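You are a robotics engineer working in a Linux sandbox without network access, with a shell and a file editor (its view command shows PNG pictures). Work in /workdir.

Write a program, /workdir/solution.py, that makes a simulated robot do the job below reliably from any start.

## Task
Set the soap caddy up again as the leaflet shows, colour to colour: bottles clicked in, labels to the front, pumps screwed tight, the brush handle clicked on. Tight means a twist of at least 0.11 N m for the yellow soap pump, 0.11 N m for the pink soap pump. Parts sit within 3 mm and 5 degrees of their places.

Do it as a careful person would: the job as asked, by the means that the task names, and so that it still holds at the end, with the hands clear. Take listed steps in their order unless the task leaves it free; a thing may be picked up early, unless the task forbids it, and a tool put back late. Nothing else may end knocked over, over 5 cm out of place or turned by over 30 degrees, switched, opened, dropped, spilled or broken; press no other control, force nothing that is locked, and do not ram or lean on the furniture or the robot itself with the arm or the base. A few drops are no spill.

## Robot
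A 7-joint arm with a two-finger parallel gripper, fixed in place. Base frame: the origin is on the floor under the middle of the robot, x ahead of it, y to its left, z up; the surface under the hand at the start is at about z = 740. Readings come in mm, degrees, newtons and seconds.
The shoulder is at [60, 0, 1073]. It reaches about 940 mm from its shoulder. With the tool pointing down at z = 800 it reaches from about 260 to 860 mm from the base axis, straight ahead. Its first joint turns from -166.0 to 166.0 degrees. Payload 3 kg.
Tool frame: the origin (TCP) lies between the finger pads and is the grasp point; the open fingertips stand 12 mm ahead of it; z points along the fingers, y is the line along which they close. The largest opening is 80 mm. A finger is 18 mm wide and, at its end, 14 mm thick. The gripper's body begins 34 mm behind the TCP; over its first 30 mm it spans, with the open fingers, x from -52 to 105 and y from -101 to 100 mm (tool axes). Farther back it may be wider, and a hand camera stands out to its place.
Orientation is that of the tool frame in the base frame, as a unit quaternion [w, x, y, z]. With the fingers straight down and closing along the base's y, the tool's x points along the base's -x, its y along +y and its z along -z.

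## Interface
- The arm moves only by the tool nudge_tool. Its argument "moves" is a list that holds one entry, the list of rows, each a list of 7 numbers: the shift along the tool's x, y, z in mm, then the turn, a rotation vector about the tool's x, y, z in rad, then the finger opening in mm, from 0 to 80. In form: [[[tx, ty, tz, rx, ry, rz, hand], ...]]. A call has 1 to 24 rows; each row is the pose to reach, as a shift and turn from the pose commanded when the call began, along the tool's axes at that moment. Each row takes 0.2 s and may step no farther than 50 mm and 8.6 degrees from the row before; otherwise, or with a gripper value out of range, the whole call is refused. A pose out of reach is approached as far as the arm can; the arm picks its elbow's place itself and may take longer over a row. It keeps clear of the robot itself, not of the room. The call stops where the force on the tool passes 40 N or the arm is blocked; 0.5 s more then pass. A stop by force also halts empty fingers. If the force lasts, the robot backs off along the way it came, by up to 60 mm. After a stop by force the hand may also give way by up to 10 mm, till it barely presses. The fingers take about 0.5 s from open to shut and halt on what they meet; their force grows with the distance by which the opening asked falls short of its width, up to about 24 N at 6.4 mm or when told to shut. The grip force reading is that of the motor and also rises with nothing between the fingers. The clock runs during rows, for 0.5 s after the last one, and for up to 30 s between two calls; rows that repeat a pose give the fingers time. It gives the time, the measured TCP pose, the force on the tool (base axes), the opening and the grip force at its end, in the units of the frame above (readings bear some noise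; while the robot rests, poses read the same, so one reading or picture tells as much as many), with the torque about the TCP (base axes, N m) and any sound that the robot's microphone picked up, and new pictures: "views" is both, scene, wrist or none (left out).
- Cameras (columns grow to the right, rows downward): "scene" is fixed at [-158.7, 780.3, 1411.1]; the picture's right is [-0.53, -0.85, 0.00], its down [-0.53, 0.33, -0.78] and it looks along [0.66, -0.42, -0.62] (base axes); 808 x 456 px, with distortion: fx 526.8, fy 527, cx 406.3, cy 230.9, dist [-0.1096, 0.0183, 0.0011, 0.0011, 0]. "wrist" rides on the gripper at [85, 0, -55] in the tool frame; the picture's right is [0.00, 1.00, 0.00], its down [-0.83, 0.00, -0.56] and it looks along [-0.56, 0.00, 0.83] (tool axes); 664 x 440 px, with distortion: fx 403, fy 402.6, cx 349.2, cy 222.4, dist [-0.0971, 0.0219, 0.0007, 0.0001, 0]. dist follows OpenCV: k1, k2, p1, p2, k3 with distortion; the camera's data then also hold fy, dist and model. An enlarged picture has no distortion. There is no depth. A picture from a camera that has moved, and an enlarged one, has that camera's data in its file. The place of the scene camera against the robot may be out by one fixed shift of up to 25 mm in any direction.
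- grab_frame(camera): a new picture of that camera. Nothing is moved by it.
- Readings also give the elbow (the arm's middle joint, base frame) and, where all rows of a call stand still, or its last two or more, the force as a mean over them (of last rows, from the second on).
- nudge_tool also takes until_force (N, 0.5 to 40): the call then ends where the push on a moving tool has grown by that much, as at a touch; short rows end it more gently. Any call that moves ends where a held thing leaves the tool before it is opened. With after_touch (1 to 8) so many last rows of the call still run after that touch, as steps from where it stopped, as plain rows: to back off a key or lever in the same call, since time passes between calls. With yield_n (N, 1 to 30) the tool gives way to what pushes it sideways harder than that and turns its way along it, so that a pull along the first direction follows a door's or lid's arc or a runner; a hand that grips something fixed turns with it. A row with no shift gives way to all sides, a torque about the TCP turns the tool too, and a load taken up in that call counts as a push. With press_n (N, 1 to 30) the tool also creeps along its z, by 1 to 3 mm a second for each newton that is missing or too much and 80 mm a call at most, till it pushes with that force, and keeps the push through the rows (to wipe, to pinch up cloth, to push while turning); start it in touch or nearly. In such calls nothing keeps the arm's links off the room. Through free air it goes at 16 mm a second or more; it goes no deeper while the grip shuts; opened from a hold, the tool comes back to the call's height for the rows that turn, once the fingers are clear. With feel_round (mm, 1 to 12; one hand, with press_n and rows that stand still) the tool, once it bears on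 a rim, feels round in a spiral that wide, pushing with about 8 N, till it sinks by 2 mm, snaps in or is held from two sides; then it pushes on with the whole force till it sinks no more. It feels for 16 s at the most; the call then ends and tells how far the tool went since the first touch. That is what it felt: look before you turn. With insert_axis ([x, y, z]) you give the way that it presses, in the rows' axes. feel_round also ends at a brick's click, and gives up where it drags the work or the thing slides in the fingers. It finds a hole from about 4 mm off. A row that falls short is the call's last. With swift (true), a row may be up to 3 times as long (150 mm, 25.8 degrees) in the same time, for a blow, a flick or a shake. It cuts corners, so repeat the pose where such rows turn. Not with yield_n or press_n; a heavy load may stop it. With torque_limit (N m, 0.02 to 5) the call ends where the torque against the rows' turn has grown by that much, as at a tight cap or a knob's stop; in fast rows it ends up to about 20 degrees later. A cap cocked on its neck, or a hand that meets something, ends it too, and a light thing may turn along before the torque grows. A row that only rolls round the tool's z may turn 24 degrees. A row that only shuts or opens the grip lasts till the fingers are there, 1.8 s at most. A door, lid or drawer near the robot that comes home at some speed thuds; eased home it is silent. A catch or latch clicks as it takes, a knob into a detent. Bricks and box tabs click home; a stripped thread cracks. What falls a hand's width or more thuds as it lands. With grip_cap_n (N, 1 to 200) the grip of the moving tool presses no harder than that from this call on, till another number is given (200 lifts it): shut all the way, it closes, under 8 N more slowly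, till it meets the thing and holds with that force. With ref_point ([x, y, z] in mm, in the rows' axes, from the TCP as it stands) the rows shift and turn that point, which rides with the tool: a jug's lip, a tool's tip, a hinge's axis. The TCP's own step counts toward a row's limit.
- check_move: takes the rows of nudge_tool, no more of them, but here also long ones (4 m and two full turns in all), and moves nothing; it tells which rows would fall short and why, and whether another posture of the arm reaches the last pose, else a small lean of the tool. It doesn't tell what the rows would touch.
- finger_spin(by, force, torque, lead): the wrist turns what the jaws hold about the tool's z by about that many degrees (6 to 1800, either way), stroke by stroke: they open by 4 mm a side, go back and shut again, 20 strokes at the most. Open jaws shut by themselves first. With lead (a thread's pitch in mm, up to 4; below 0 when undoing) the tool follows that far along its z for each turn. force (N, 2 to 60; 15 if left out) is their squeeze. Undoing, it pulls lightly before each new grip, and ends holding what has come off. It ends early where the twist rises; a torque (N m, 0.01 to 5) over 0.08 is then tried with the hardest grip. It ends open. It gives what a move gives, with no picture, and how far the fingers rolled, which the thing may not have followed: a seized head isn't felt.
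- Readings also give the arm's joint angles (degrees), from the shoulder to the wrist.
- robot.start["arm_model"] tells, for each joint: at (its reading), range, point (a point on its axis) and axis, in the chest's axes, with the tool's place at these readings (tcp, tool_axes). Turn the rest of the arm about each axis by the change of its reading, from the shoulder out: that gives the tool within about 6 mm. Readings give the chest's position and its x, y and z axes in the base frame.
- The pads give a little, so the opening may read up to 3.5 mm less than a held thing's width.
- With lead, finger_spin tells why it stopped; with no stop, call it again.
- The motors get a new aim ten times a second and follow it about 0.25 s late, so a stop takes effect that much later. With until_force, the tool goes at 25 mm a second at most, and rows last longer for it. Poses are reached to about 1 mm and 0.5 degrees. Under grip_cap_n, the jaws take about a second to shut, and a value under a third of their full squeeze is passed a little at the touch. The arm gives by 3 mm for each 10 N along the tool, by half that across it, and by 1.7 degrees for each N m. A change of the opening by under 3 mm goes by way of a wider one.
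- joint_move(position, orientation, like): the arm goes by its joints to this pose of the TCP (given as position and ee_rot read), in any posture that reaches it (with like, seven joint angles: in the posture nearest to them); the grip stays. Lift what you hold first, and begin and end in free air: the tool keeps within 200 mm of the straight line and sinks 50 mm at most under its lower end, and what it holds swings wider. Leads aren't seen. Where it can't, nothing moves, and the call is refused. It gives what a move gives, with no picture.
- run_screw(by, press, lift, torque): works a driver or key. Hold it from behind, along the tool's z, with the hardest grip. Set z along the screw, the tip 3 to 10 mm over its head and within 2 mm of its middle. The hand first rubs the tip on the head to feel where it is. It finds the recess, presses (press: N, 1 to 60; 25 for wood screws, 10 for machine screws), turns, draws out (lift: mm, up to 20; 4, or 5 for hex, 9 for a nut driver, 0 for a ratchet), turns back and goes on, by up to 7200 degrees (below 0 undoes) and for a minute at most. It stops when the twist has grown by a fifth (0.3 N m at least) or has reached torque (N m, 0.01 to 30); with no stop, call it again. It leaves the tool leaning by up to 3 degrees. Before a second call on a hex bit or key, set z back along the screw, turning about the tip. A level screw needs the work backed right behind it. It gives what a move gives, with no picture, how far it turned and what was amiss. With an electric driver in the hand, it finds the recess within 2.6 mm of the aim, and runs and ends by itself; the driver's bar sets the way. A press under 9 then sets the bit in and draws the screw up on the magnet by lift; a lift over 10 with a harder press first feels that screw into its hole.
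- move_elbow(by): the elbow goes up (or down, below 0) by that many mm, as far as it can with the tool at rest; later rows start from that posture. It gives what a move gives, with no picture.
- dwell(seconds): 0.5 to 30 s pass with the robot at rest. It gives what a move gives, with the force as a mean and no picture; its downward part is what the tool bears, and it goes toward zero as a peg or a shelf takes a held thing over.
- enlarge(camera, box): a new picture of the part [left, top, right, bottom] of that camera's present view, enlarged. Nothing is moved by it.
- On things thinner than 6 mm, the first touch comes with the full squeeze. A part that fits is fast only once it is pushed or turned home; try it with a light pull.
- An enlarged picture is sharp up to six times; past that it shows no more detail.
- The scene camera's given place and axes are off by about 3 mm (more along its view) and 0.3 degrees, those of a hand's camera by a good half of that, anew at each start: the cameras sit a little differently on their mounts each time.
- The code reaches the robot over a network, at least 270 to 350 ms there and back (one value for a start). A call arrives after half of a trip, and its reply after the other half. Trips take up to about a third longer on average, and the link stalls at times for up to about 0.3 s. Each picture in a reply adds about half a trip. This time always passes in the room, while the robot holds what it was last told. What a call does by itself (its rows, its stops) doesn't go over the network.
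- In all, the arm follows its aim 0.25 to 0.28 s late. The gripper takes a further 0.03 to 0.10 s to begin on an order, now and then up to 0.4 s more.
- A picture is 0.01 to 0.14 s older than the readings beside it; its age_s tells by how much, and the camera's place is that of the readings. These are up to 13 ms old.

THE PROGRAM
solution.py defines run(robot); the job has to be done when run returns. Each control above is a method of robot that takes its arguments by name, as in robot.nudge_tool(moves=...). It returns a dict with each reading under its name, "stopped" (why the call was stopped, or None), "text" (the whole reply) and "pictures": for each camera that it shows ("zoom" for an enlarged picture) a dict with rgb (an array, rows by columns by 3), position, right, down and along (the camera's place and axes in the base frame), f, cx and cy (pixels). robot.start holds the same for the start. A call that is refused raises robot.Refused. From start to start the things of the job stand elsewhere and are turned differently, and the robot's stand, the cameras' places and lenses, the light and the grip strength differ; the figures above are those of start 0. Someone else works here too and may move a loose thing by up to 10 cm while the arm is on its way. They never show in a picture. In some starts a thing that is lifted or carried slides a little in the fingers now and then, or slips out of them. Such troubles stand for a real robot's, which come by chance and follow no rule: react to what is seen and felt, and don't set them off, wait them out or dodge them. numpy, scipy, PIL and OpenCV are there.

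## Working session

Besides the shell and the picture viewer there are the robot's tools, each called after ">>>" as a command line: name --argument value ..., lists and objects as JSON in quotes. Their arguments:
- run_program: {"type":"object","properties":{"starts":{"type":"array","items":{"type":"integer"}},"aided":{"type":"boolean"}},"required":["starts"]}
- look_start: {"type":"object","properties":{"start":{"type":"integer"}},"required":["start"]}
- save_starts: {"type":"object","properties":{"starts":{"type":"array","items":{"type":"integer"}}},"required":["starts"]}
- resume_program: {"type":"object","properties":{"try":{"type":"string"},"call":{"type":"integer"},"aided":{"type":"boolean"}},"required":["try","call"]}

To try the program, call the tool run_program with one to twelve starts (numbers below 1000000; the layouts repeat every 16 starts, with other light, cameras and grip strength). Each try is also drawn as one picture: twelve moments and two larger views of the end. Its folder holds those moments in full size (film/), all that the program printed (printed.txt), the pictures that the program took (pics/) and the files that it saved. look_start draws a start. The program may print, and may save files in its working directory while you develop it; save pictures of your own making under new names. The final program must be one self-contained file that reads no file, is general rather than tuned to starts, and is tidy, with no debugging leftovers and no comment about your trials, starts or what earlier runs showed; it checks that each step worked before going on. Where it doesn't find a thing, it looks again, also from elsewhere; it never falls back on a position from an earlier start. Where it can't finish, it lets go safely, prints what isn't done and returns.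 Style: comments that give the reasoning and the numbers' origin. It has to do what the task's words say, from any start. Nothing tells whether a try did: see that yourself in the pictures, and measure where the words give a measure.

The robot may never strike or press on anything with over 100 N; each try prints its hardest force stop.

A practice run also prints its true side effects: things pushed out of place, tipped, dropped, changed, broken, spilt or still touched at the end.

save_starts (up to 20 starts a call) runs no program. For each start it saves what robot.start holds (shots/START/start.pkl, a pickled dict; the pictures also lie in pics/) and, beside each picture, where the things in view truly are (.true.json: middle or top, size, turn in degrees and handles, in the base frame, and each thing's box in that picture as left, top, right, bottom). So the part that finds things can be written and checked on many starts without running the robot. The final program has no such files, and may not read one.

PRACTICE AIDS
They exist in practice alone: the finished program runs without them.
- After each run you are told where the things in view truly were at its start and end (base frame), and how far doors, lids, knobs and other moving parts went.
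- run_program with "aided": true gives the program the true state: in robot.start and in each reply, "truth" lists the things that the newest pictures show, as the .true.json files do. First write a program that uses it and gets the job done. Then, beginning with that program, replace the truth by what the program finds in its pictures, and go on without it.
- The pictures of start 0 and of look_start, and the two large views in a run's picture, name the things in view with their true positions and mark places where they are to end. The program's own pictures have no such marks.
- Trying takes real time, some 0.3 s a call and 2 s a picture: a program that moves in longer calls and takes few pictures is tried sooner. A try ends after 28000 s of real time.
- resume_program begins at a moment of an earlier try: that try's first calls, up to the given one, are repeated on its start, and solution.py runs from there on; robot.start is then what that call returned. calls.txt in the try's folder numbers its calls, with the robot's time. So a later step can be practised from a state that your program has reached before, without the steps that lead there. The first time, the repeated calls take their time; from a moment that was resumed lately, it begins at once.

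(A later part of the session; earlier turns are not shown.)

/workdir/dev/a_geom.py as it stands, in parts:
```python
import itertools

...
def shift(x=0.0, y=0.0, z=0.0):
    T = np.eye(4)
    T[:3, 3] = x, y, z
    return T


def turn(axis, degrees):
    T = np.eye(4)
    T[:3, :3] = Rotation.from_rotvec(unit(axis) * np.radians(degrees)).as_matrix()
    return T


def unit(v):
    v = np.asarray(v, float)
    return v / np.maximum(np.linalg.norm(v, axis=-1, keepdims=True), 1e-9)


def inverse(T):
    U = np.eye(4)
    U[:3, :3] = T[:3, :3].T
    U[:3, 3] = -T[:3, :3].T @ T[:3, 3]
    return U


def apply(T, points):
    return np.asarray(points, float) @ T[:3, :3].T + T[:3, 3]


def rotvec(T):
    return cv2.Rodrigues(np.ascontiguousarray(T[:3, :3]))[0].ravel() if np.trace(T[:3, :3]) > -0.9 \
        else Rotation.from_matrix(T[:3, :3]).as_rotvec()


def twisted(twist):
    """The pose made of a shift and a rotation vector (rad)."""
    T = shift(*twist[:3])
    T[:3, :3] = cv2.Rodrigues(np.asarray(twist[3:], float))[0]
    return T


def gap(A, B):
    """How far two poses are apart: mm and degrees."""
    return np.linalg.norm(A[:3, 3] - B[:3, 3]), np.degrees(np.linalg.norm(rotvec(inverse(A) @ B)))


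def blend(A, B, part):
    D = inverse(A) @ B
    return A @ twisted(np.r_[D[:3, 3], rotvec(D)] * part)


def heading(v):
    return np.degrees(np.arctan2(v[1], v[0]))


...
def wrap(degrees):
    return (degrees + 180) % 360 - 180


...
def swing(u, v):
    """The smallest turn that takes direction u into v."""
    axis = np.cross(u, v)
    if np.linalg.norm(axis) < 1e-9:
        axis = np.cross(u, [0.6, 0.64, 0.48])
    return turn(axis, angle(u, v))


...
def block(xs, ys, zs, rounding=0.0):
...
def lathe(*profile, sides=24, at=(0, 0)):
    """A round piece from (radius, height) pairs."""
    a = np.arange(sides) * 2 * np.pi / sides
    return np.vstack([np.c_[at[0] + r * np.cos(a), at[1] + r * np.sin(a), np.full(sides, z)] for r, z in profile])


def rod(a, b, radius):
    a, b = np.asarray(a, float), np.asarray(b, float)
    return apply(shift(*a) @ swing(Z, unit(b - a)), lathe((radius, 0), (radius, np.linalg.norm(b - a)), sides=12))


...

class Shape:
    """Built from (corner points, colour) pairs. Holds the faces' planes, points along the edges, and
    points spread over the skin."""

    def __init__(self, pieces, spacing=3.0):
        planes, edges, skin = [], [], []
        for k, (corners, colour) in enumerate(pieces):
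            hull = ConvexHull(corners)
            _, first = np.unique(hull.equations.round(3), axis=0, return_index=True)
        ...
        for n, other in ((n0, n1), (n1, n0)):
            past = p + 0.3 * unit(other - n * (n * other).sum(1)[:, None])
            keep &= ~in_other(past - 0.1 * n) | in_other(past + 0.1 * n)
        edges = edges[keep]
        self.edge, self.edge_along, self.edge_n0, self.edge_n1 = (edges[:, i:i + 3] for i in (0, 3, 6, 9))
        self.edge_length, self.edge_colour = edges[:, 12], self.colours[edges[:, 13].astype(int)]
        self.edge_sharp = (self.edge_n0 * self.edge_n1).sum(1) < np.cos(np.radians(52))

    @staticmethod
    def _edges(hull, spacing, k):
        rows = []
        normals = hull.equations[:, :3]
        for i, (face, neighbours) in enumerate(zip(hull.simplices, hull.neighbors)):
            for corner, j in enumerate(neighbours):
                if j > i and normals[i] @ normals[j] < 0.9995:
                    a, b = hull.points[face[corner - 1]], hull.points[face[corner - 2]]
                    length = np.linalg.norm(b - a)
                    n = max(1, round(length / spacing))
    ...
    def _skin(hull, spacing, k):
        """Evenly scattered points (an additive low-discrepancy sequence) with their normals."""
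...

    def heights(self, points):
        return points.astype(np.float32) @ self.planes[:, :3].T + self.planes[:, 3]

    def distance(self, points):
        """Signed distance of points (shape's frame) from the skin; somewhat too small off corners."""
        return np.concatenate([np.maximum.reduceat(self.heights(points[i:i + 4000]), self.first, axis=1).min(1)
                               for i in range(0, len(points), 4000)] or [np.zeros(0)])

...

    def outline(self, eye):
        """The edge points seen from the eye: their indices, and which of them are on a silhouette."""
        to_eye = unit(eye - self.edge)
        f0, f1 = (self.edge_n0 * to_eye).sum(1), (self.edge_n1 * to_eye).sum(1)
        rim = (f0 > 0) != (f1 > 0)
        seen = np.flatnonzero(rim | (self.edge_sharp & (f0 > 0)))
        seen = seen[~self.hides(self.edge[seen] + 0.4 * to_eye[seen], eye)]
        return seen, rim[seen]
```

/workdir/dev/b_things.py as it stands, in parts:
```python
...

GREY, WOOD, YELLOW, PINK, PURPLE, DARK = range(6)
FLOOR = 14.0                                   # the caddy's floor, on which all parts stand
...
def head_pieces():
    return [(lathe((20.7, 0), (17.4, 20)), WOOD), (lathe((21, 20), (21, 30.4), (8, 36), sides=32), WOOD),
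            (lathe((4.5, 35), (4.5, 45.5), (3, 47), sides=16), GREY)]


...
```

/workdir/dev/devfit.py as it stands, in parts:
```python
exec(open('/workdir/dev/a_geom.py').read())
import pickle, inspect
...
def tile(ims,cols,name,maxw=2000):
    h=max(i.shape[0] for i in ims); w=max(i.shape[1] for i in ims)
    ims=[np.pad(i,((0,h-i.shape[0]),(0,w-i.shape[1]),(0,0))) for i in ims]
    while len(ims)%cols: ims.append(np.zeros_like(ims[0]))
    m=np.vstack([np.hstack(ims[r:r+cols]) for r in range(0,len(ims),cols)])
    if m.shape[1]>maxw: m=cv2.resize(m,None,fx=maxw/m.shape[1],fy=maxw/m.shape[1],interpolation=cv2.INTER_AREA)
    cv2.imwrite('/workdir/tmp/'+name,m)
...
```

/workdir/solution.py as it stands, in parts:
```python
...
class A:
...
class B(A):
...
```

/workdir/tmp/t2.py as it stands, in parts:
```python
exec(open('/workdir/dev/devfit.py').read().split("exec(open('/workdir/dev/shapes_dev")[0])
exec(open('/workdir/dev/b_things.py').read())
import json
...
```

View /workdir/tmp/t3.png

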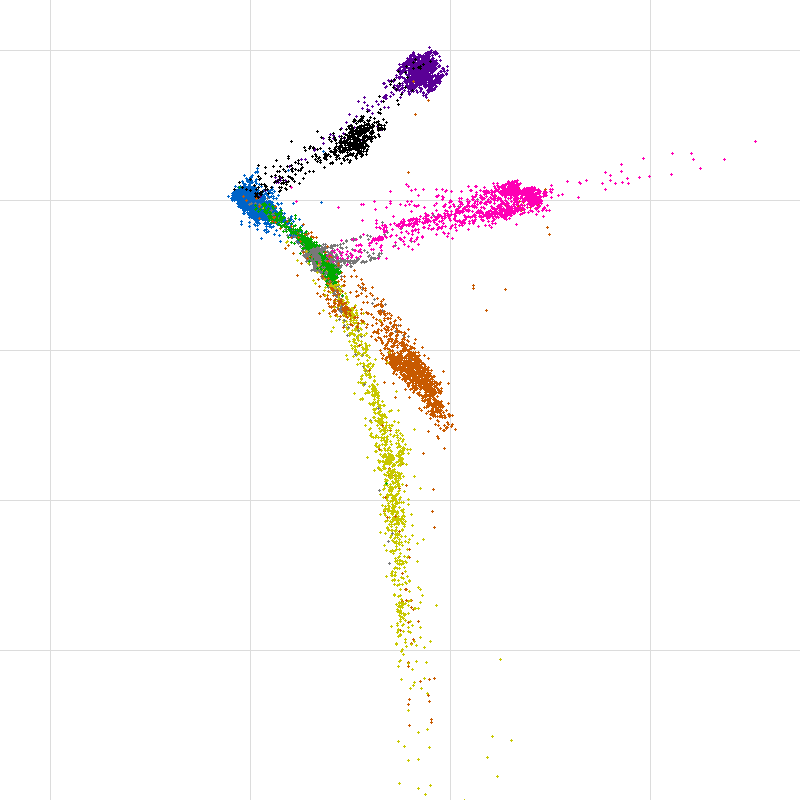

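```bash
cd /workdir; export OMP_NUM_THREADS=1 OPENBLAS_NUM_THREADS=1; python - <<'E'
import json,pickle,numpy as np,glob
for i in range(16):
    s=pickle.load(open(f'shots/{i}/start.pkl','rb')); p=s['pictures']['scene']; o=np.array(p['position']); a=np.array(p['along']); h=o+a*(740-o[2])/a[2]
    t={}
    for c in ('scene','wrist'):
        for th in json.load(open(f'shots/{i}/pics/000_{c}.true.json'))['things']: t[th['name']]=th
    az=[np.degrees(np.arctan2(v['centre'][1],v['centre'][0]-60)) for v in t.values()]; r=[np.hypot(v['centre'][1],v['centre'][0]-60) for v in t.values()]
    print(i,'aim az %.0f r %.0f'%(np.degrees(np.arctan2(h[1],h[0]-60)),np.hypot(h[1],h[0]-60)),'things az %.0f..%.0f r %.0f..%.0f'%(min(az),max(az),min(r),max(r)),'foot',t['soap caddy']['foot_top_z'],t['dish soap bottle']['foot_top_z'], t['yellow soap pump']['foot_top_z'])
E
grep -h -i -B1 -A3 "short" runs/*/printed.txt | cut -c1-500 | head -20; grep -h "heard" runs/*/printed.txt | cut -c1-330 | sort | awk 'NR%12==1' | head -6; grep -h "left the tool" runs/*/printed.txt | cut -c1-600 | head -2
```

```text
0 aim az 34 r 595 things az 18..70 r 526..795 foot [740.0, 780.0] [740.0, 852.0] [752.0, 870.0]
1 aim az 54 r 567 things az 5..80 r 449..792 foot [740.0, 780.0] [740.0, 852.0] [751.0, 872.0]
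2 aim az 42 r 563 things az 5..71 r 491..713 foot [740.0, 780.0] [740.0, 852.0] [752.0, 870.0]
3 aim az 36 r 493 things az 13..76 r 476..736 foot [740.0, 780.0] [740.0, 852.0] [752.0, 870.0]
4 aim az 48 r 607 things az 20..82 r 578..871 foot [740.0, 780.0] [740.0, 852.0] [752.0, 870.0]
5 aim az 37 r 492 things az -3..79 r 384..607 foot [740.0, 780.0] [740.0, 852.0] [752.0, 870.0]
6 aim az 49 r 562 things az 4..75 r 492..721 foot [740.0, 780.0] [740.0, 852.0] [752.0, 870.0]
7 aim az 34 r 630 things az 0..63 r 453..802 foot [740.0, 780.0] [740.0, 852.0] [730.0, 813.0]
8 aim az 59 r 663 things az 9..75 r 369..756 foot [740.0, 780.0] [740.0, 852.0] [752.0, 870.0]
9 aim az 39 r 596 things az 15..67 r 538..861 foot [740.0, 780.0] [740.0, 852.0] [752.0, 870.0]
10 aim az 61 r 525 things az 10..75 r 414..782 foot [740.0, 780.0] [740.0, 852.0] [752.0, 870.0]
11 aim az 46 r 616 things az 5..76 r 556..854 foot [740.0, 780.0] [740.0, 852.0] [752.0, 870.0]
12 aim az 50 r 728 things az 15..70 r 451..845 foot [740.0, 780.0] [740.0, 852.0] [752.0, 870.0]
13 aim az 52 r 649 things az 19..90 r 392..709 foot [740.0, 780.0] [740.0, 852.0] [752.0, 870.0]
14 aim az 48 r 451 things az 2..68 r 453..776 foot [740.0, 780.0] [740.0, 852.0] [752.0, 870.0]
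15 aim az 30 r 529 things az 7..71 r 398..835 foot [740.0, 780.0] [740.0, 852.0] [752.0, 870.0]
 [  0.     0.     0.     1.  ]]
{'stopped': None, 'text': 'would fall short: row 2 (row 2: the arm is stretched; short by 455.0 mm and 0.0 degrees; no clear posture reaches the last pose from here)', 'would fall short': 'row 2 (row 2: the arm is stretched; short by 455.0 mm and 0.0 degrees; no clear posture reaches the last pose from here)', 'truth': [{'name': 'soap caddy', 'centre': [556.0, 387.0, 760.0], 'size': [310.0, 100.0, 40.0], 'yaw': -87.0, 'tilt': 0, 'foot_top_z': [740.0, 780.0]}, {'name': 'sponge rack', 'centre': [2
caddy | t: 5.9; position: [577.3, 388.4, 969.5]; ee_rot: [-0.251, -0.025, 0.968, -0.006]; force: [-0.1, -0.2, -0.4]; wrist_torque: [0.0, -0.02, 0.01]; grip_width: 79.9; grip_force: 0.1; joint angles: [38.7, 40.6, -9.3, 72.2, 19.0, 94.0, 24.2] |  | stop: None
[577.19 388.11 969.39]
caddyL | t: 11.2; position: [566.1, 461.7, 900.8]; ee_rot: [-0.21, -0.026, 0.977, -0.007]; force: [0.2, 0.2, 0.3]; wrist_torque: [0.02, 0.0, 0.0]; grip_width: 79.9; grip_force: 0.1; joint angles: [44.6, 49.0, -9.4, 68.1, 20.3, 84.8, 28.3] |  | stop: None
press                  p [563.2 273.9 912.6] yaw 3 F [-0.3  0.  -0.2] tq [-0.01  0.01  0.  ] w 0.1 ; heard: pop; stopped in row 9: the force on the tool changed by as much as was asked; the commanded pose now lies on the row's line, as far along as the tool got
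z 0 h 0                p [547.9 272.8 833.5] yaw 4 F [1.97 0.72 0.58] tq [-0.04  0.14  0.12] w 54.1 ; heard: snap
lift | t: 11.2; position: [288.6, 602.3, 864.8]; ee_rot: [0.002, 0.424, 0.906, 0.0]; force: [0.2, 0.4, 0.4]; wrist_torque: [0.02, 0.01, 0.0]; grip_width: 0.1; grip_force: 20.2; joint angles: [84.9, 32.9, -16.9, 105.5, 12.9, 43.4, 111.4] | ; stopped in row 2: the held thing left the tool; the commanded pose is now the measured one | stop: stopped in row 2: the held thing left the tool; the commanded pose is now the measured one
```

```bash
cd /workdir; export OMP_NUM_THREADS=1 OPENBLAS_NUM_THREADS=1; python - <<'E'
s=open('dev/a_geom.py').read()
a=s.index('class Shape:'); 
head=s[:a]; body=s[a:]
edges=body[body.index('    @staticmethod\n    def _edges'):body.index('    def heights')]
solid_methods=body[body.index('    def heights'):body.index('    def outline')]
outline=body[body.index('    def outline'):]
new='''class Solid:
    """A union of convex pieces, each given by its corner points and kept as the planes of its faces."""

    def __init__(self, pieces):
        self.hulls = [ConvexHull(corners) for corners in pieces]
        planes = [h.equations[np.unique(h.equations.round(3), axis=0, return_index=True)[1]] for h in self.hulls]
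        self.planes = np.vstack(planes).astype(np.float32)
        self.first = np.cumsum([0] + [len(p) for p in planes[:-1]])
        self.corners = np.vstack(pieces)
        self.middle = (self.corners.min(0) + self.corners.max(0)) / 2
        self.radius = np.linalg.norm(self.corners - self.middle, axis=1).max()

'''+solid_methods+'''
class Shape(Solid):
    """A solid made of (corner points, colour) pairs, with points along its edges and over its skin."""

    def __init__(self, pieces, spacing=3.0):
        super().__init__([corners for corners, _ in pieces])
        self.colours = np.array([colour for _, colour in pieces])
        skin = np.vstack([self._skin(hull, spacing * 1.3, k) for k, hull in enumerate(self.hulls)])
        skin = skin[self.distance(skin[:, :3] + 0.2 * skin[:, 3:6]) > 0]
        self.skin, self.skin_normal, self.skin_colour = skin[:, :3], skin[:, 3:6], self.colours[skin[:, 6].astype(int)]
        edges = np.vstack([self._edges(hull, spacing, k) for k, hull in enumerate(self.hulls)])
        p, n0, n1 = edges[:, :3], edges[:, 6:9], edges[:, 9:12]

        def in_other(points, depth=0.0):
            inside = np.maximum.reduceat(self.heights(points), self.first, axis=1) < -depth
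            inside[np.arange(len(points)), edges[:, 13].astype(int)] = False
            return inside.any(1)

        # Where another piece buries the edge, or carries one of its faces on, there is no edge to see.
        keep = ~in_other(p, 0.1)
        for n, other in ((n0, n1), (n1, n0)):
            past = p + 0.3 * unit(other - n * (n * other).sum(1)[:, None])
            keep &= ~in_other(past - 0.1 * n) | in_other(past + 0.1 * n)
        edges = edges[keep]
        self.edge, self.edge_along, self.edge_n0, self.edge_n1 = (edges[:, i:i + 3] for i in (0, 3, 6, 9))
        self.edge_length = edges[:, 12]
        self.edge_sharp = (self.edge_n0 * self.edge_n1).sum(1) < np.cos(np.radians(52))
        self.cloud = np.vstack([self.skin, self.edge[self.edge_sharp]])

'''+edges+outline
head=head.replace('''def inverse(T):
    U = np.eye(4)
    U[:3, :3] = T[:3, :3].T
    U[:3, 3] = -T[:3, :3].T @ T[:3, 3]
    return U
''','''def inverse(T):
    return np.linalg.inv(T)
''').replace('''def rotvec(T):
    return cv2.Rodrigues(np.ascontiguousarray(T[:3, :3]))[0].ravel() if np.trace(T[:3, :3]) > -0.9 \\
        else Rotation.from_matrix(T[:3, :3]).as_rotvec()
''','''def rotvec(T):
    return Rotation.from_matrix(T[..., :3, :3]).as_rotvec()
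''').replace('''    """The pose made of a shift and a rotation vector (rad)."""
    T = shift(*twist[:3])
    T[:3, :3] = cv2.Rodrigues(np.asarray(twist[3:], float))[0]
    return T
''','''    """The pose made of a shift and a rotation vector (rad); many at once if given in rows."""
    twist = np.asarray(twist, float)
    T = np.tile(np.eye(4), twist.shape[:-1] + (1, 1))
    T[..., :3, :3], T[..., :3, 3] = Rotation.from_rotvec(twist[..., 3:]).as_matrix(), twist[..., :3]
    return T
''').replace('''def turn(axis, degrees):
    T = np.eye(4)
    T[:3, :3] = Rotation.from_rotvec(unit(axis) * np.radians(degrees)).as_matrix()
    return T
''','''def turn(axis, degrees):
    return twisted(np.r_[0, 0, 0, unit(axis) * np.radians(degrees)])
''').replace('''def blend(A, B, part):
    D = inverse(A) @ B
    return A @ twisted(np.r_[D[:3, 3], rotvec(D)] * part)
''','''def twist_of(T):
    return np.concatenate([T[..., :3, 3], rotvec(T)], axis=-1)
''')
open('dev/a_geom.py','w').write(head+new)
s=open('dev/b_things.py').read()
s=s.replace("GREY, WOOD, YELLOW, PINK, PURPLE, DARK = range(6)","GREY, WOOD, BRISTLE, YELLOW, PINK, PURPLE, DARK, BLUE, UNKNOWN = range(9)").replace("(17.4, 20)), WOOD)","(17.4, 20)), BRISTLE)")
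open('dev/b_things.py','w').write(s)
E
cat > dev/c_arm.py <<'E'


# ---------------------------------------------------------------------------
# The arm and its hand
# ---------------------------------------------------------------------------

DOWN = turn(Y, 180)                            # the tool pointing straight down
OPEN = 80.0


class Trouble(Exception):
    """A step didn't go as expected; the robot frees its hand, looks again and retries."""


def tool_pose(position, yaw, tilt=(0.0, 0.0)):
    """Any pose of the tool, as a turn about the upright and then a tilt from straight down (rad)."""
    return shift(*position) @ turn(Z, yaw) @ twisted([0, 0, 0, *tilt, 0]) @ DOWN


def yaw_and_tilt(T):
    lean = swing(Z, -T[:3, 2])
    yaw = heading((inverse(lean) @ T @ DOWN)[:3, 0])
    return yaw, apply(turn(Z, -yaw), rotvec(lean))[:2]


def between(A, B, parts, rounds=0):
    """Poses on the way from A to B. With equal tilts the tool only turns about the upright, so that
    what it holds stays level; rounds adds whole turns to the shortest one."""
    (yaw, tilt), (end_yaw, end_tilt) = yaw_and_tilt(A), yaw_and_tilt(B)
    by = wrap(end_yaw - yaw) + 360 * rounds
    return [tool_pose(A[:3, 3] + s * (B - A)[:3, 3], yaw + s * by, tilt + s * (end_tilt - tilt)) for s in parts]


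def effort(A, B, mm, degrees, rounds=0):
    """How many steps of so many mm and degrees the way from A to B takes."""
    (yaw, tilt), (end_yaw, end_tilt) = yaw_and_tilt(A), yaw_and_tilt(B)
    turned = np.hypot(wrap(end_yaw - yaw) + 360 * rounds, np.degrees(np.linalg.norm(end_tilt - tilt)))
    return max(gap(A, B)[0] / mm, turned / degrees, 1e-6)


def sampled(A, B, mm=20, degrees=8, rounds=0):
    n = int(np.ceil(effort(A, B, mm, degrees, rounds)))
    return between(A, B, np.arange(1, n + 1) / n, rounds)


@functools.lru_cache(maxsize=None)
def fingers(opening):
    pieces = []
    for side in (-1, 1):
        inner = side * opening / 2
        pad = block((-9, 9), (inner, inner + side * 15), (-6, 12))
        root = block((-10.5, 10.5), (inner + side * 2, inner + side * 27), (-36, -22))
        pieces += [pad, np.vstack([pad[pad[:, 2] < 0], root])]
    return Solid(pieces)


@functools.lru_cache(maxsize=None)
def hand(opening):
    """In the tool frame: the fingers, the body, the box on its one side, the camera and its bracket on
    the other, and the wrist's last link."""
    body = np.vstack([block((-24, 24), (-102, 102), (-34, -35)), block((-32, 32), (-104, 104), (-55, -102))])
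    return Solid([hull.points for hull in fingers(opening).hulls] + [
        body, block((-52, -28), (-18, 18), (-86, -44)), block((70, 112), (-22, 22), (-88, -46)),
        block((28, 95), (-15, 15), (-104, -72)), lathe((48, -100), (62, -130), (62, -215), sides=12)])


class Kinematics:
    """The arm's joints as the robot describes them, for many postures at once."""
    LINKS = ((1, 3, 85), (3, 5, 70), (5, 6, 62))   # from joint, to joint, radius round the line between

    def __init__(self, start):
        model, chest = start['arm_model'], np.eye(4)
        chest[:3, :3], chest[:3, 3] = np.transpose(start['chest axes']), start['chest position']
        self.points, self.axes = apply(chest, model['point']), unit(np.array(model['axis']) @ chest[:3, :3].T)
        self.at, self.limits = np.array(model['at']), np.array(model['range']).T
        self.tool = reading_pose(start)
        self.shoulder = self.points[1]

    def forward(self, q):
        """The tool's poses, and a point on and the direction of each joint's axis."""
        T, points, axes = np.tile(np.eye(4), (len(q), 1, 1)), [], []
        for point, axis, by in zip(self.points, self.axes, np.radians(q - self.at).T[:, :, None, None]):
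            points.append(T[:, :3, :3] @ point + T[:, :3, 3])
            axes.append(T[:, :3, :3] @ axis)
            K = np.zeros((4, 4))
            K[:3, :3] = np.cross(np.eye(3), axis)
            K[:3, 3] = -K[:3, :3] @ point
            T = T + T @ (np.sin(by) * K + (1 - np.cos(by)) * (K @ K))
        return T @ self.tool, np.stack(points, 1), np.stack(axes, 1)

    def solve(self, poses, q=None, rounds=25):
        """Postures for the poses, elbow up unless begun from q, and the degrees that each has to spare
        to a joint's end or to the stretched elbow; negative where the pose isn't reached."""
        poses = np.asarray(poses)
        if q is None:
            q = np.tile([0.0, 20, 0, 100, 0, 60, 0], (len(poses), 1))
            q[:, 0] = heading((poses[:, :3, 3] - 150 * poses[:, :3, 2] - self.shoulder).T)
            middle = self.limits[:, 6].mean()
            R = poses[:, :3, :3] @ DOWN[:3, :3]
            yaw = np.degrees(np.arctan2(R[:, 1, 0] - R[:, 0, 1], R[:, 0, 0] + R[:, 1, 1]))
            q[:, 6] = middle + wrap(q[:, 0] - yaw - middle)
        low, high = self.limits.copy()
        low[3] = 34                                # at 27 degrees the elbow is stretched
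        mobility = np.array([1, 1, 0.1, 1, 1, 1, 1])   # the third joint would swing the elbow aside
        for _ in range(rounds):
            T, points, axes = self.forward(q)
            error = np.c_[(poses - T)[:, :3, 3] / 300, rotvec(poses @ inverse(T))]
            if np.abs(error).max() < 1e-3:
                break
            J = np.concatenate([np.cross(axes, T[:, None, :3, 3] - points) / 300, axes], axis=2)
            moved = J * mobility[:, None]
            step = (moved @ np.linalg.solve(J.transpose(0, 2, 1) @ moved + 1e-3 * np.eye(6), error[..., None]))[..., 0]
            step /= np.maximum(1, np.abs(step).max(1, keepdims=True) / 0.4)
            q = np.clip(q + np.degrees(step), low, high)
        spare = np.minimum(q - low, high - q).min(1)
        return q, np.where(np.abs(error).max(1) < 4e-3, spare, -1.0)

    def follow(self, q, poses):
        """The postures along a row of near poses, or None if a joint would come to its end."""
        way = []
        for pose in poses:
            (q,), (spare,) = self.solve([pose], q[None], rounds=8)
            if spare < 1:
                return None
            way.append(q)
        return np.array(way)

    def links(self, q):
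        points = self.forward(np.array([q]))[1][0]
        return [(points[a], points[b], radius) for a, b, radius in self.LINKS]

    def body(self, q):
        """The arm and its pedestal as a solid, generously, for what they hide from the scene camera."""
        column = (self.shoulder * [1, 1, 0], self.shoulder, 110)
        return Solid([rod(a - r * unit(b - a), b + r * unit(b - a), r + 15) for a, b, r in self.links(q) + [column]])


def reading_pose(reading):
    T = shift(*reading['position'])
    T[:3, :3] = Rotation.from_quat(np.roll(reading['ee_rot'], -1)).as_matrix()
    return T


class Arm:
    """Sends the moves and keeps the latest reading."""

    def __init__(self, robot):
        self.robot, self.kinematics = robot, Kinematics(robot.start)
        self.asked, self.heard = OPEN, []
        self.note(robot.start)

    def note(self, reply):
        self.reading, self.pose, self.joints = reply, reading_pose(reply), np.array(reply['joint angles'])
        self.width = reply['grip_width']
        self.heard += [sound for sound in ('snap', 'pop', 'thud', 'crack') if 'heard' in reply['text']
                       and sound in reply['text'].split('heard')[-1].split('\n')[0]]
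        return reply['stopped']

    def nudge(self, twists, **options):
        """Runs rows given in the tool's frame and tells why they were stopped, if they were."""
        rows = [[*map(float, twist), float(self.asked)] for twist in twists]
        stopped = self.note(self.robot.nudge_tool(moves=[rows], **options))
        if stopped and 'left the tool' in stopped:
            raise Trouble('the thing slipped out of the fingers')
        return stopped

    def move(self, goal, step=45.0, rounds=0, eased=True, **options):
        """Goes straight to a pose, at most step mm a row. A row may turn 8.6 degrees and a call has 24
        rows; easing in and out like a cosine makes the fastest row 1.57 times the mean one."""
        rows = effort(self.pose, goal, step, 7.5, rounds) * (1.57 if eased else 1)
        calls = int(np.ceil(rows / 24))
        for end in between(self.pose, goal, np.arange(1, calls + 1) / calls, rounds):
            n = min(24, int(np.ceil(rows / calls)))
            parts = np.arange(1, n + 1) / n
            poses = between(self.pose, end, (1 - np.cos(np.pi * parts)) / 2 if eased else parts)
            stopped = self.nudge(twist_of(inverse(self.pose) @ np.array(poses)), **options)
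            if stopped:
                return stopped
        return None

    def reach(self, goal, **options):
        """A move through free air, which has to arrive."""
        stopped = self.move(goal, **options)
        mm, degrees = gap(self.pose, goal)
        if stopped or mm > 12 or degrees > 3:
            raise Trouble('the arm did not arrive: %s' % (stopped or 'short by %.0f mm, %.0f degrees' % (mm, degrees)))

    def settle(self, goal):
        """Takes out the millimetre by which a move misses its pose."""
        for _ in range(3):
            mm, degrees = gap(self.pose, goal)
            if mm < 0.3 and degrees < 0.2:
                return
            self.reach(goal, step=10)

    def grip(self, opening, **options):
        self.asked = opening
        self.nudge(np.zeros((1, 6)), **options)

    def feel(self, readings=1):
        """The force and the torque at rest, as a mean."""
        felt = []
        for _ in range(readings):
            self.note(self.robot.dwell(seconds=0.5))
            felt.append(np.r_[self.reading.get('mean force', self.reading['force']), self.reading['wrist_torque']])
        return np.mean(felt, axis=0)

    def can_follow(self, poses):
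        """Asks the robot, whose choice of the elbow's place decides, whether it reaches all of these."""
        rows = [[*map(float, twist), float(self.asked)] for twist in twist_of(inverse(self.pose) @ np.array(poses))]
        try:
            short = self.robot.check_move(moves=[rows]).get('would fall short')
        except self.robot.Refused:
            return False
        return not short or 'row' not in str(short)
E
sed -i 's/^import itertools/import functools\nimport itertools/' dev/a_geom.py
cat > dev/rec.py <<'E'


# ---- dev only: record all calls and replies
import pickle as _pk, time as _tm, traceback as _tb, copy as _cp
class _Rec:
    def __init__(s, r): s._r=r; s.start=r.start; s.Refused=r.Refused; s.log=[('start',{},s._pack(r.start))]
    def _pack(s, rep):
        rep=dict(rep)
        if rep.get('pictures'): rep['pictures']={k:dict(p,rgb=cv2.imencode('.png',p['rgb'])[1].tobytes()) for k,p in rep['pictures'].items()}
        return rep
    def __getattr__(s, n):
        f=getattr(s._r,n)
        def g(**kw):
            try: rep=f(**kw)
            except s.Refused as e:
                s.log.append((n,kw,{'refused':str(e)})); print('REFUSED',n,e); raise
            s.log.append((n,kw,s._pack(rep))); return rep
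        return g
_run=run
def run(robot):
    r=_Rec(robot); t=_tm.process_time()
    try: _run(r)
    except BaseException: _tb.print_exc(file=__import__('sys').stdout)
    finally:
        _pk.dump(r.log,open('log.pkl','wb')); print('calls',len(r.log)-1,'cpu %.0f'%(_tm.process_time()-t))
E
cat > dev/s1.py <<'E'

WRIST_CAMERA = shift(85, 0, -55)
WRIST_CAMERA[:3, :3] = Rotation.from_matrix(np.c_[[0, 1, 0], [-0.8271, 0, -0.5621], [-0.5621, 0, 0.8271]]).as_matrix()
def eye_pose(target, azimuth, elevation, distance):
    R = tool_pose((0,0,0), azimuth, (0, np.radians(elevation - 55.8)))
    cam = R @ WRIST_CAMERA
    return shift(*(np.array(target) - distance * cam[:3, 2] - cam[:3, 3])) @ R
def run(robot):
    a=Arm(robot); K=a.kinematics
    a.reach(shift(z=max(0,1120-a.pose[2,3]))@a.pose)
    for az,r,el in ((14,570,76),(28,780,64),(43,570,76),(58,780,64),(72,570,76)):
        T=eye_pose(K.shoulder*[1,1,0]+[r*np.cos(np.radians(az)),r*np.sin(np.radians(az)),740],az,el,540)
        print(robot.check_move(moves=[[[*map(float,twist_of(inverse(a.pose)@T)),80.]]])['text'][:100])
        a.reach(T); robot.grab_frame(camera='wrist'); q,sp=K.solve([T]); print(T[:3,3].round(),a.joints,q.round(),sp.round(),np.round(gap(K.forward(a.joints[None])[0][0],a.pose),1),np.round(gap(T,a.pose),1))
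    robot.grab_frame(camera='scene')
E
cat dev/a_geom.py dev/b_things.py dev/c_arm.py dev/s1.py dev/rec.py > solution.py; python -c "
exec(open('solution.py').read())
import pickle,time
s=pickle.load(open('shots/0/start.pkl','rb')); K=Kinematics(s)
P=[tool_pose((x,y,800),yaw) for x,y,yaw in ((500,0,0),(850,0,0),(870,0,0),(500,400,170),(300,0,0))]
t=time.time(); print(K.solve(P), time.time()-t)
T=eye_pose((600,0,740),0,76,540); print(T.round(2),(T@WRIST_CAMERA).round(2))
"
```

```text
(array([[ 2.51900819e-03,  1.61697460e+01, -2.36498551e-04,
         1.47890640e+02, -1.48320497e-02,  1.59267051e+01,
         5.04920878e-03],
       [ 2.44102528e-03,  6.82344995e+01, -1.82953001e-03,
         4.96257460e+01, -1.11509299e-02,  6.21268454e+01,
        -3.41058621e-04],
       [ 4.10656303e-03,  8.38741653e+01, -9.64822982e-03,
         3.40000000e+01, -3.45162102e-03,  7.51723916e+01,
        -2.24884410e-03],
       [ 4.22958374e+01,  3.25241582e+01,  2.21944925e-03,
         1.16783460e+02,  1.14107280e-02,  3.06841749e+01,
        -1.27722450e+02],
       [-5.86639554e-03, -5.28035383e+00,  3.05950603e-03,
         1.74000000e+02, -3.47216114e-02,  1.97575297e+00,
         1.92876033e-02]]), array([26.10936   , 15.62574596, -1.        , 57.21654032, -1.        ])) 0.019856691360473633
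[[-9.40000e-01  0.00000e+00 -3.50000e-01  5.30140e+02]
 [ 0.00000e+00  1.00000e+00  0.00000e+00  0.00000e+00]
 [ 3.50000e-01  0.00000e+00 -9.40000e-01  1.18299e+03]
 [ 0.00000e+00  0.00000e+00  0.00000e+00  1.00000e+00]] [[ 0.00000e+00  9.70000e-01  2.40000e-01  4.69360e+02]
 [ 1.00000e+00  0.00000e+00  0.00000e+00  0.00000e+00]
 [ 0.00000e+00  2.40000e-01 -9.70000e-01  1.26396e+03]
 [ 0.00000e+00  0.00000e+00  0.00000e+00  1.00000e+00]]
```

>>> run_program --starts '[96,97,98,99,100,101,102,103]' --aided true

```text
start 96: the program ran to its end; ended at 18 s after 17 calls; force stops 0; side effects: none; picture: runs/024_start96/film.png
truly, at the start (base frame, mm): soap caddy middle [565.0, 379.0, 760.0], turned -144.0 degrees; sponge rack middle [469.0, 534.0, 763.0], turned 162.0 degrees; scouring sponge middle [546.0, 200.0, 768.0], turned -149.0 degrees; brush head middle [332.0, 747.0, 763.0], turned -2.0 degrees; dish soap bottle middle [336.0, 571.0, 796.0], turned 39.0 degrees; yellow soap pump middle [733.0, 341.0, 811.0], turned -70.0 degrees; hand soap bottle middle [404.0, 610.0, 796.0], turned 44.0 degrees; pink soap pump middle [752.0, 289.0, 811.0], turned -70.0 degrees; brush handle middle [781.0, 241.0, 806.0], turned -70.0 degrees; drying stand middle [762.0, 293.0, 781.0], turned -70.0 degrees
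truly, at the end (base frame, mm): soap caddy middle [565.0, 379.0, 760.0], turned -144.0 degrees; sponge rack middle [469.0, 534.0, 763.0], turned 162.0 degrees; scouring sponge middle [546.0, 200.0, 768.0], turned -149.0 degrees; brush head middle [332.0, 747.0, 763.0], turned -2.0 degrees; dish soap bottle middle [336.0, 571.0, 796.0], turned 39.0 degrees; yellow soap pump middle [733.0, 341.0, 811.0], turned -70.0 degrees; hand soap bottle middle [404.0, 610.0, 796.0], turned 44.0 degrees; pink soap pump middle [752.0, 289.0, 811.0], turned -70.0 degrees; brush handle middle [781.0, 241.0, 806.0], turned -70.0 degrees
every row is in reach
[ 545.  121. 1183.] [ 26.5   2.5 -12.9  96.4   0.6 101.2  -0.2] [[ 14.   3.   0.  96.   0. 101.  -0.]] [62.] [0.5 0. ] [0.6 0.3]
every row is in reach
[ 607.  291. 1159.] [32.5 17.1 -5.2 81.5  1.2 90.  -1. ] [[28. 17. -0. 82.  0. 90. -0.]] [48.] [0.4 0.1] [1.8 0.5]
every row is in reach
[ 426.  341. 1183.] [ 4.010e+01  2.500e+00  3.100e+00  9.620e+01 -3.000e-01  1.016e+02
  1.000e-01] [[ 43.   3.   0.  96.   0. 101.  -0.]] [62.] [0.2 0.1] [1.3 0.3]
every row is in reach
[ 388.  526. 1159.] [51.8 16.8  7.2 81.9 -1.7 89.3  1.3] [[58. 17. -0. 82.  0. 90. -0.]] [48.] [0.5 0.1] [1.5 0.4]
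every row is in reach
[ 215.  476. 1183.] [ 57.5   2.8  14.9  96.2  -0.5 101.5   0.7] [[ 72.   3.   0.  96.   0. 101.  -0.]] [62.] [0.5 0.2] [1.  0.2]
calls 17 cpu 0

start 97: the program ran to its end; ended at 18 s after 17 calls; force stops 0; side effects: none; picture: runs/024_start97/film.png
truly, at the start (base frame, mm): soap caddy middle [495.0, 372.0, 760.0], turned -41.0 degrees; sponge rack middle [301.0, 379.0, 763.0], turned -15.0 degrees; scouring sponge middle [596.0, 45.0, 768.0], turned 133.0 degrees; brush head middle [542.0, 479.0, 763.0], turned 162.0 degrees; dish soap bottle middle [182.0, 681.0, 796.0], turned 8.0 degrees; yellow soap pump middle [719.0, 277.0, 811.0], turned 57.0 degrees; hand soap bottle middle [321.0, 516.0, 796.0], turned 12.0 degrees; pink soap pump middle [778.0, 221.0, 811.0], turned -38.0 degrees; brush handle middle [828.0, 195.0, 806.0], turned -38.0 degrees; drying stand middle [785.0, 229.0, 781.0], turned -38.0 degrees
truly, at the end (base frame, mm): soap caddy middle [495.0, 372.0, 760.0], turned -41.0 degrees; sponge rack middle [301.0, 379.0, 763.0], turned -15.0 degrees; scouring sponge middle [596.0, 45.0, 768.0], turned 133.0 degrees; brush head middle [542.0, 479.0, 763.0], turned 162.0 degrees; dish soap bottle middle [182.0, 681.0, 796.0], turned 8.0 degrees; yellow soap pump middle [719.0, 277.0, 811.0], turned 57.0 degrees; hand soap bottle middle [321.0, 516.0, 796.0], turned 12.0 degrees
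every row is in reach
[ 545.  121. 1183.] [  6.7   2.5   7.6  96.3  -0.5 101.2   0.3] [[ 14.   3.   0.  96.   0. 101.   0.]] [62.] [0.6 0.1] [0.5 0.4]
every row is in reach
[ 607.  291. 1159.] [15.8 17.2 14.6 81.8 -3.7 89.8  2.3] [[28. 17.  0. 82.  0. 90.  0.]] [48.] [0.7 0.1] [1.3 0.3]
every row is in reach
[ 426.  341. 1183.] [ 22.3   3.1  21.7  95.7  -1.  101.7   1. ] [[ 43.   3.   0.  96.   0. 101.   0.]] [62.] [0.8 0.1] [2.  0.3]
every row is in reach
[ 388.  526. 1159.] [34.  18.5 29.1 82.  -8.  89.6  5.3] [[58. 17.  0. 82.  0. 90.  0.]] [48.] [1.2 0. ] [0.9 0.5]
every row is in reach
[ 215.  476. 1183.] [ 37.6   3.   35.5  96.2  -1.7 101.7   1.1] [[ 72.   3.   0.  96.   0. 101.   0.]] [62.] [1.1 0.1] [2.3 0.5]
calls 17 cpu 0

start 98: the program ran to its end; ended at 18 s after 17 calls; force stops 0; side effects: none; picture: runs/024_start98/film.png
truly, at the start (base frame, mm): soap caddy middle [494.0, 249.0, 760.0], turned 32.0 degrees; sponge rack middle [299.0, 452.0, 763.0], turned 139.0 degrees; scouring sponge middle [656.0, 50.0, 768.0], turned 59.0 degrees; brush head middle [487.0, 425.0, 763.0], turned 10.0 degrees; dish soap bottle middle [276.0, 627.0, 796.0], turned -70.0 degrees; yellow soap pump middle [713.0, 225.0, 811.0], turned -69.0 degrees; hand soap bottle middle [383.0, 370.0, 796.0], turned -11.0 degrees; pink soap pump middle [733.0, 173.0, 811.0], turned -69.0 degrees; brush handle middle [762.0, 125.0, 806.0], turned -69.0 degrees; leaflet middle [744.0, 472.0, 873.0], turned -40.0 degrees
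truly, at the end (base frame, mm): soap caddy middle [494.0, 249.0, 760.0], turned 32.0 degrees; sponge rack middle [299.0, 452.0, 763.0], turned 139.0 degrees; scouring sponge middle [656.0, 50.0, 768.0], turned 59.0 degrees; brush head middle [487.0, 425.0, 763.0], turned 10.0 degrees; dish soap bottle middle [276.0, 627.0, 796.0], turned -70.0 degrees; yellow soap pump middle [713.0, 225.0, 811.0], turned -69.0 degrees; hand soap bottle middle [383.0, 370.0, 796.0], turned -11.0 degrees; pink soap pump middle [733.0, 173.0, 811.0], turned -69.0 degrees; brush handle middle [762.0, 125.0, 806.0], turned -69.0 degrees
every row is in reach
[ 545.  121. 1183.] [ 30.2   2.2 -16.8  96.6   0.4 101.4  -0.7] [[ 14.   3.   0.  96.  -0. 101.   0.]] [62.] [0.6 0.2] [3.7 0.1]
every row is in reach
[ 607.  291. 1159.] [35.4 17.4 -9.  80.8  2.4 90.2 -1.3] [[28. 17.  0. 82. -0. 90.  0.]] [48.] [0.3 0. ] [3.1 0.3]
every row is in reach
[ 426.  341. 1183.] [ 4.350e+01  2.600e+00 -3.000e-01  9.630e+01 -1.000e-01  1.011e+02
  0.000e+00] [[ 43.   3.   0.  96.  -0. 101.   0.]] [62.] [0.3 0.1] [1.4 0.4]
every row is in reach
[ 388.  525. 1159.] [55.2 17.3  3.5 81.5 -0.8 90.   0.8] [[58. 17.  0. 82. -0. 90.  0.]] [48.] [0.3 0.1] [3.6 0.5]
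every row is in reach
[ 214.  476. 1183.] [ 6.08e+01  2.10e+00  1.13e+01  9.70e+01 -4.00e-01  1.01e+02  1.00e-01] [[ 72.   3.   0.  96.  -0. 101.   0.]] [62.] [0.6 0.1] [3.  0.3]
calls 17 cpu 0

start 99: the program ran to its end; ended at 19 s after 17 calls; force stops 0; side effects: none; picture: runs/024_start99/film.png
truly, at the start (base frame, mm): soap caddy middle [414.0, 318.0, 760.0], turned 30.0 degrees; sponge rack middle [292.0, 698.0, 763.0], turned 146.0 degrees; scouring sponge middle [541.0, 111.0, 768.0], turned 138.0 degrees; brush head middle [293.0, 418.0, 763.0], turned -149.0 degrees; dish soap bottle middle [212.0, 619.0, 796.0], turned -135.0 degrees; yellow soap pump middle [661.0, 239.0, 811.0], turned -51.0 degrees; hand soap bottle middle [249.0, 494.0, 796.0], turned -10.0 degrees; pink soap pump middle [695.0, 196.0, 811.0], turned -51.0 degrees; brush handle middle [738.0, 160.0, 806.0], turned -51.0 degrees; drying stand middle [703.0, 203.0, 781.0], turned -51.0 degrees
truly, at the end (base frame, mm): soap caddy middle [414.0, 318.0, 760.0], turned 30.0 degrees; sponge rack middle [292.0, 698.0, 763.0], turned 146.0 degrees; scouring sponge middle [541.0, 111.0, 768.0], turned 138.0 degrees; brush head middle [293.0, 418.0, 763.0], turned -149.0 degrees; dish soap bottle middle [212.0, 619.0, 796.0], turned -135.0 degrees; hand soap bottle middle [249.0, 494.0, 796.0], turned -10.0 degrees
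every row is in reach
[ 545.  121. 1183.] [ 1.350e+01  2.500e+00  5.000e-01  9.610e+01 -1.000e-01  1.015e+02
  1.000e-01] [[ 14.   3.  -0.  96.  -0. 101.  -0.]] [62.] [0.3 0. ] [1.5 0.2]
every row is in reach
[ 607.  291. 1159.] [21.5 16.8  7.8 82.1 -2.1 89.5  1.1] [[28. 17. -0. 82. -0. 90. -0.]] [48.] [0.3 0.1] [1.7 0.3]
every row is in reach
[ 426.  341. 1183.] [ 28.2   2.9  15.2  95.6  -0.4 101.7   0.8] [[ 43.   3.  -0.  96.  -0. 101.  -0.]] [62.] [0.4 0.1] [2.8 0.4]
every row is in reach
[ 388.  525. 1159.] [39.  18.2 23.2 81.5 -6.5 90.   3.9] [[58. 17. -0. 82. -0. 90. -0.]] [48.] [0.7 0.1] [1.2 0.3]
every row is in reach
[ 215.  476. 1183.] [ 43.    2.8  29.8  96.5  -1.1 101.2   1.4] [[ 72.   3.  -0.  96.  -0. 101.  -0.]] [62.] [0.3 0.1] [0.8 0.4]
calls 17 cpu 0

start 100: the program ran to its end; ended at 17 s after 17 calls; force stops 0; side effects: none; picture: runs/024_start100/film.png
truly, at the start (base frame, mm): soap caddy middle [452.0, 476.0, 760.0], turned -97.0 degrees; sponge rack middle [192.0, 563.0, 763.0], turned 74.0 degrees; scouring sponge middle [608.0, 196.0, 768.0], turned 24.0 degrees; brush head middle [157.0, 685.0, 763.0], turned -61.0 degrees; dish soap bottle middle [302.0, 837.0, 796.0], turned 83.0 degrees; yellow soap pump middle [620.0, 340.0, 811.0], turned -13.0 degrees; hand soap bottle middle [389.0, 736.0, 796.0], turned -150.0 degrees; pink soap pump middle [673.0, 328.0, 811.0], turned -13.0 degrees; brush handle middle [729.0, 326.0, 806.0], turned -13.0 degrees; drying stand middle [676.0, 338.0, 781.0], turned -13.0 degrees
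truly, at the end (base frame, mm): soap caddy middle [452.0, 476.0, 760.0], turned -97.0 degrees; sponge rack middle [192.0, 563.0, 763.0], turned 74.0 degrees; scouring sponge middle [608.0, 196.0, 768.0], turned 24.0 degrees; brush head middle [157.0, 685.0, 763.0], turned -61.0 degrees; dish soap bottle middle [302.0, 837.0, 796.0], turned 83.0 degrees; yellow soap pump middle [620.0, 340.0, 811.0], turned -13.0 degrees; hand soap bottle middle [389.0, 736.0, 796.0], turned -150.0 degrees; pink soap pump middle [673.0, 328.0, 811.0], turned -13.0 degrees; brush handle middle [729.0, 326.0, 806.0], turned -13.0 degrees
every row is in reach
[ 545.  121. 1183.] [ 25.    2.9 -11.2  96.3   0.3 100.9  -0.4] [[ 14.   3.  -0.  96.   0. 101.  -0.]] [62.] [0.5 0.1] [3.6 0.2]
every row is in reach
[ 607.  291. 1159.] [31.  17.1 -3.7 80.8  1.1 90.3 -0.6] [[28. 17. -0. 82.  0. 90. -0.]] [48.] [0.6 0.1] [4.1 0.2]
every row is in reach
[ 426.  341. 1183.] [ 3.860e+01  2.300e+00  4.500e+00  9.670e+01 -1.000e-01  1.012e+02
  2.000e-01] [[ 43.   3.  -0.  96.   0. 101.  -0.]] [62.] [0.7 0. ] [1.9 0.1]
every row is in reach
[ 388.  526. 1159.] [47.4 17.8 13.  81.2 -3.7 90.   2.4] [[58. 17. -0. 82.  0. 90. -0.]] [48.] [0.4 0.1] [3.5 0.3]
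every row is in reach
[ 214.  476. 1183.] [ 52.3   2.   20.3  97.2  -0.8 100.8   0.3] [[ 72.   3.  -0.  96.   0. 101.  -0.]] [62.] [0.6 0.1] [3.2 0.6]
calls 17 cpu 0

start 101: the program ran to its end; ended at 17 s after 17 calls; force stops 0; side effects: none; picture: runs/024_start101/film.png
truly, at the start (base frame, mm): soap caddy middle [379.0, 319.0, 760.0], turned -152.0 degrees; sponge rack middle [133.0, 377.0, 763.0], turned -42.0 degrees; scouring sponge middle [567.0, -29.0, 768.0], turned 3.0 degrees; brush head middle [259.0, 424.0, 763.0], turned -50.0 degrees; dish soap bottle middle [168.0, 455.0, 796.0], turned -84.0 degrees; yellow soap pump middle [539.0, 186.0, 811.0], turned -31.0 degrees; hand soap bottle middle [341.0, 538.0, 796.0], turned -96.0 degrees; pink soap pump middle [586.0, 157.0, 811.0], turned -31.0 degrees; brush handle middle [639.0, 138.0, 806.0], turned -31.0 degrees; drying stand middle [592.0, 166.0, 781.0], turned -31.0 degrees
truly, at the end (base frame, mm): soap caddy middle [379.0, 319.0, 760.0], turned -152.0 degrees; sponge rack middle [133.0, 377.0, 763.0], turned -42.0 degrees; scouring sponge middle [567.0, -29.0, 768.0], turned 3.0 degrees; brush head middle [259.0, 424.0, 763.0], turned -50.0 degrees; dish soap bottle middle [168.0, 455.0, 796.0], turned -84.0 degrees; yellow soap pump middle [539.0, 186.0, 811.0], turned -31.0 degrees; hand soap bottle middle [341.0, 538.0, 796.0], turned -96.0 degrees; pink soap pump middle [586.0, 157.0, 811.0], turned -31.0 degrees; brush handle middle [639.0, 138.0, 806.0], turned -31.0 degrees
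every row is in reach
[ 545.  121. 1183.] [ 14.8   2.3  -0.6  96.7   0.3 101.2   0.3] [[ 14.   3.  -0.  96.  -0. 101.  -0.]] [62.] [0.8 0.1] [3.5 0.2]
every row is in reach
[ 607.  291. 1159.] [22.6 17.   6.6 81.2 -2.1 89.9  1.2] [[28. 17. -0. 82.  0. 90. -0.]] [48.] [0.4 0.1] [3.  0.3]
every row is in reach
[ 426.  341. 1183.] [ 2.910e+01  2.600e+00  1.400e+01  9.660e+01 -5.000e-01  1.013e+02
  1.000e-01] [[ 43.   3.  -0.  96.  -0. 101.  -0.]] [62.] [0.3 0.1] [3.4 0.4]
every row is in reach
[ 388.  525. 1159.] [39.8 18.2 22.1 81.5 -6.3 89.6  3.8] [[58. 17. -0. 82.  0. 90. -0.]] [48.] [0.1 0.1] [3.4 0.1]
every row is in reach
[ 215.  476. 1183.] [ 44.1   3.   28.9  95.9  -1.1 101.5   1.5] [[ 72.   3.  -0.  96.  -0. 101.  -0.]] [62.] [0.4 0.1] [2.  0.4]
calls 17 cpu 0

start 102: the program ran to its end; ended at 21 s after 17 calls; force stops 0; side effects: none; picture: runs/024_start102/film.png
truly, at the start (base frame, mm): soap caddy middle [560.0, 293.0, 760.0], turned 60.0 degrees; sponge rack middle [449.0, 567.0, 763.0], turned 118.0 degrees; scouring sponge middle [631.0, 57.0, 768.0], turned 130.0 degrees; brush head middle [404.0, 352.0, 763.0], turned 95.0 degrees; dish soap bottle middle [226.0, 604.0, 796.0], turned -55.0 degrees; yellow soap pump middle [683.0, 103.0, 811.0], turned -34.0 degrees; hand soap bottle middle [327.0, 536.0, 796.0], turned -10.0 degrees; pink soap pump middle [728.0, 72.0, 811.0], turned -34.0 degrees; brush handle middle [779.0, 50.0, 806.0], turned -34.0 degrees
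truly, at the end (base frame, mm): soap caddy middle [560.0, 293.0, 760.0], turned 60.0 degrees; sponge rack middle [449.0, 567.0, 763.0], turned 118.0 degrees; scouring sponge middle [631.0, 57.0, 768.0], turned 130.0 degrees; brush head middle [404.0, 352.0, 763.0], turned 95.0 degrees; dish soap bottle middle [226.0, 604.0, 796.0], turned -55.0 degrees; yellow soap pump middle [683.0, 103.0, 811.0], turned -34.0 degrees; hand soap bottle middle [327.0, 536.0, 796.0], turned -10.0 degrees; pink soap pump middle [728.0, 72.0, 811.0], turned -34.0 degrees; brush handle middle [779.0, 50.0, 806.0], turned -34.0 degrees
every row is in reach
[ 545.  121. 1183.] [ 33.8   2.8 -20.4  96.4   0.8 101.2  -0.5] [[ 14.   3.  -0.  96.  -0. 101.  -0.]] [62.] [0.9 0.1] [1.9 0.3]
every row is in reach
[ 607.  291. 1159.] [ 42.7  17.2 -17.4  82.    4.5  89.9  -3. ] [[28. 17. -0. 82.  0. 90. -0.]] [48.] [0.9 0.1] [2.5 0.3]
every row is in reach
[ 426.  341. 1183.] [ 51.1   2.3  -8.4  96.7   0.3 101.   -0.7] [[ 43.   3.  -0.  96.  -0. 101.  -0.]] [62.] [0.4 0.1] [1.5 0.4]
every row is in reach
[ 388.  525. 1159.] [57.6 16.8  0.4 81.9 -0.2 89.5  0.2] [[58. 17. -0. 82.  0. 90. -0.]] [48.] [0.6 0.1] [1.2 0.1]
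every row is in reach
[ 214.  476. 1183.] [ 63.6   2.8   8.6  95.9  -0.3 101.6   0.6] [[ 72.   3.  -0.  96.  -0. 101.  -0.]] [62.] [0.2 0.1] [1.  0.4]
calls 17 cpu 0

start 103: the program ran to its end; ended at 18 s after 17 calls; force stops 0; side effects: none; picture: runs/024_start103/film.png
truly, at the start (base frame, mm): soap caddy middle [530.0, 301.0, 760.0], turned -26.0 degrees; sponge rack middle [501.0, 105.0, 763.0], turned -28.0 degrees; scouring sponge middle [846.0, 161.0, 768.0], turned -171.0 degrees; brush head middle [364.0, 602.0, 763.0], turned 0.0 degrees; dish soap bottle middle [286.0, 427.0, 796.0], turned -6.0 degrees; yellow soap pump middle [573.0, 134.0, 772.0], turned 84.0 degrees; hand soap bottle middle [401.0, 480.0, 796.0], turned 79.0 degrees; pink soap pump middle [733.0, 20.0, 811.0], turned -26.0 degrees; brush handle middle [787.0, 5.0, 806.0], turned -26.0 degrees; drying stand middle [737.0, 29.0, 781.0], turned -26.0 degrees
truly, at the end (base frame, mm): soap caddy middle [530.0, 301.0, 760.0], turned -26.0 degrees; sponge rack middle [501.0, 105.0, 763.0], turned -28.0 degrees; scouring sponge middle [846.0, 161.0, 768.0], turned -171.0 degrees; brush head middle [364.0, 602.0, 763.0], turned 0.0 degrees; dish soap bottle middle [286.0, 427.0, 796.0], turned -6.0 degrees; yellow soap pump middle [573.0, 134.0, 772.0], turned 84.0 degrees; hand soap bottle middle [401.0, 480.0, 796.0], turned 79.0 degrees; pink soap pump middle [733.0, 20.0, 811.0], turned -26.0 degrees; brush handle middle [787.0, 5.0, 806.0], turned -26.0 degrees
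every row is in reach
[ 545.  121. 1183.] [  5.8   2.6   8.4  96.3  -0.3 101.2   0.5] [[ 14.   3.   0.  96.   0. 101.  -0.]] [62.] [0.6 0.1] [0.4 0.3]
every row is in reach
[ 607.  291. 1159.] [15.3 17.4 15.6 81.6 -4.2 90.1  2.5] [[28. 17.  0. 82.  0. 90. -0.]] [48.] [0.2 0.1] [1.8 0.5]
every row is in reach
[ 426.  341. 1183.] [ 21.2   2.7  22.3  96.3  -0.7 101.3   0.7] [[ 43.   3.   0.  96.   0. 101.  -0.]] [62.] [0.4 0.1] [1.  0.2]
every row is in reach
[ 388.  526. 1159.] [33.6 18.8 30.  81.7 -8.4 90.   5.7] [[58. 17.  0. 82.  0. 90. -0.]] [48.] [0.8 0. ] [0.9 0.3]
every row is in reach
[ 214.  476. 1183.] [ 36.9   3.3  36.2  95.9  -1.7 101.8   1.3] [[ 72.   3.   0.  96.   0. 101.  -0.]] [62.] [0.8 0.1] [1.4 0.4]
calls 17 cpu 0
```

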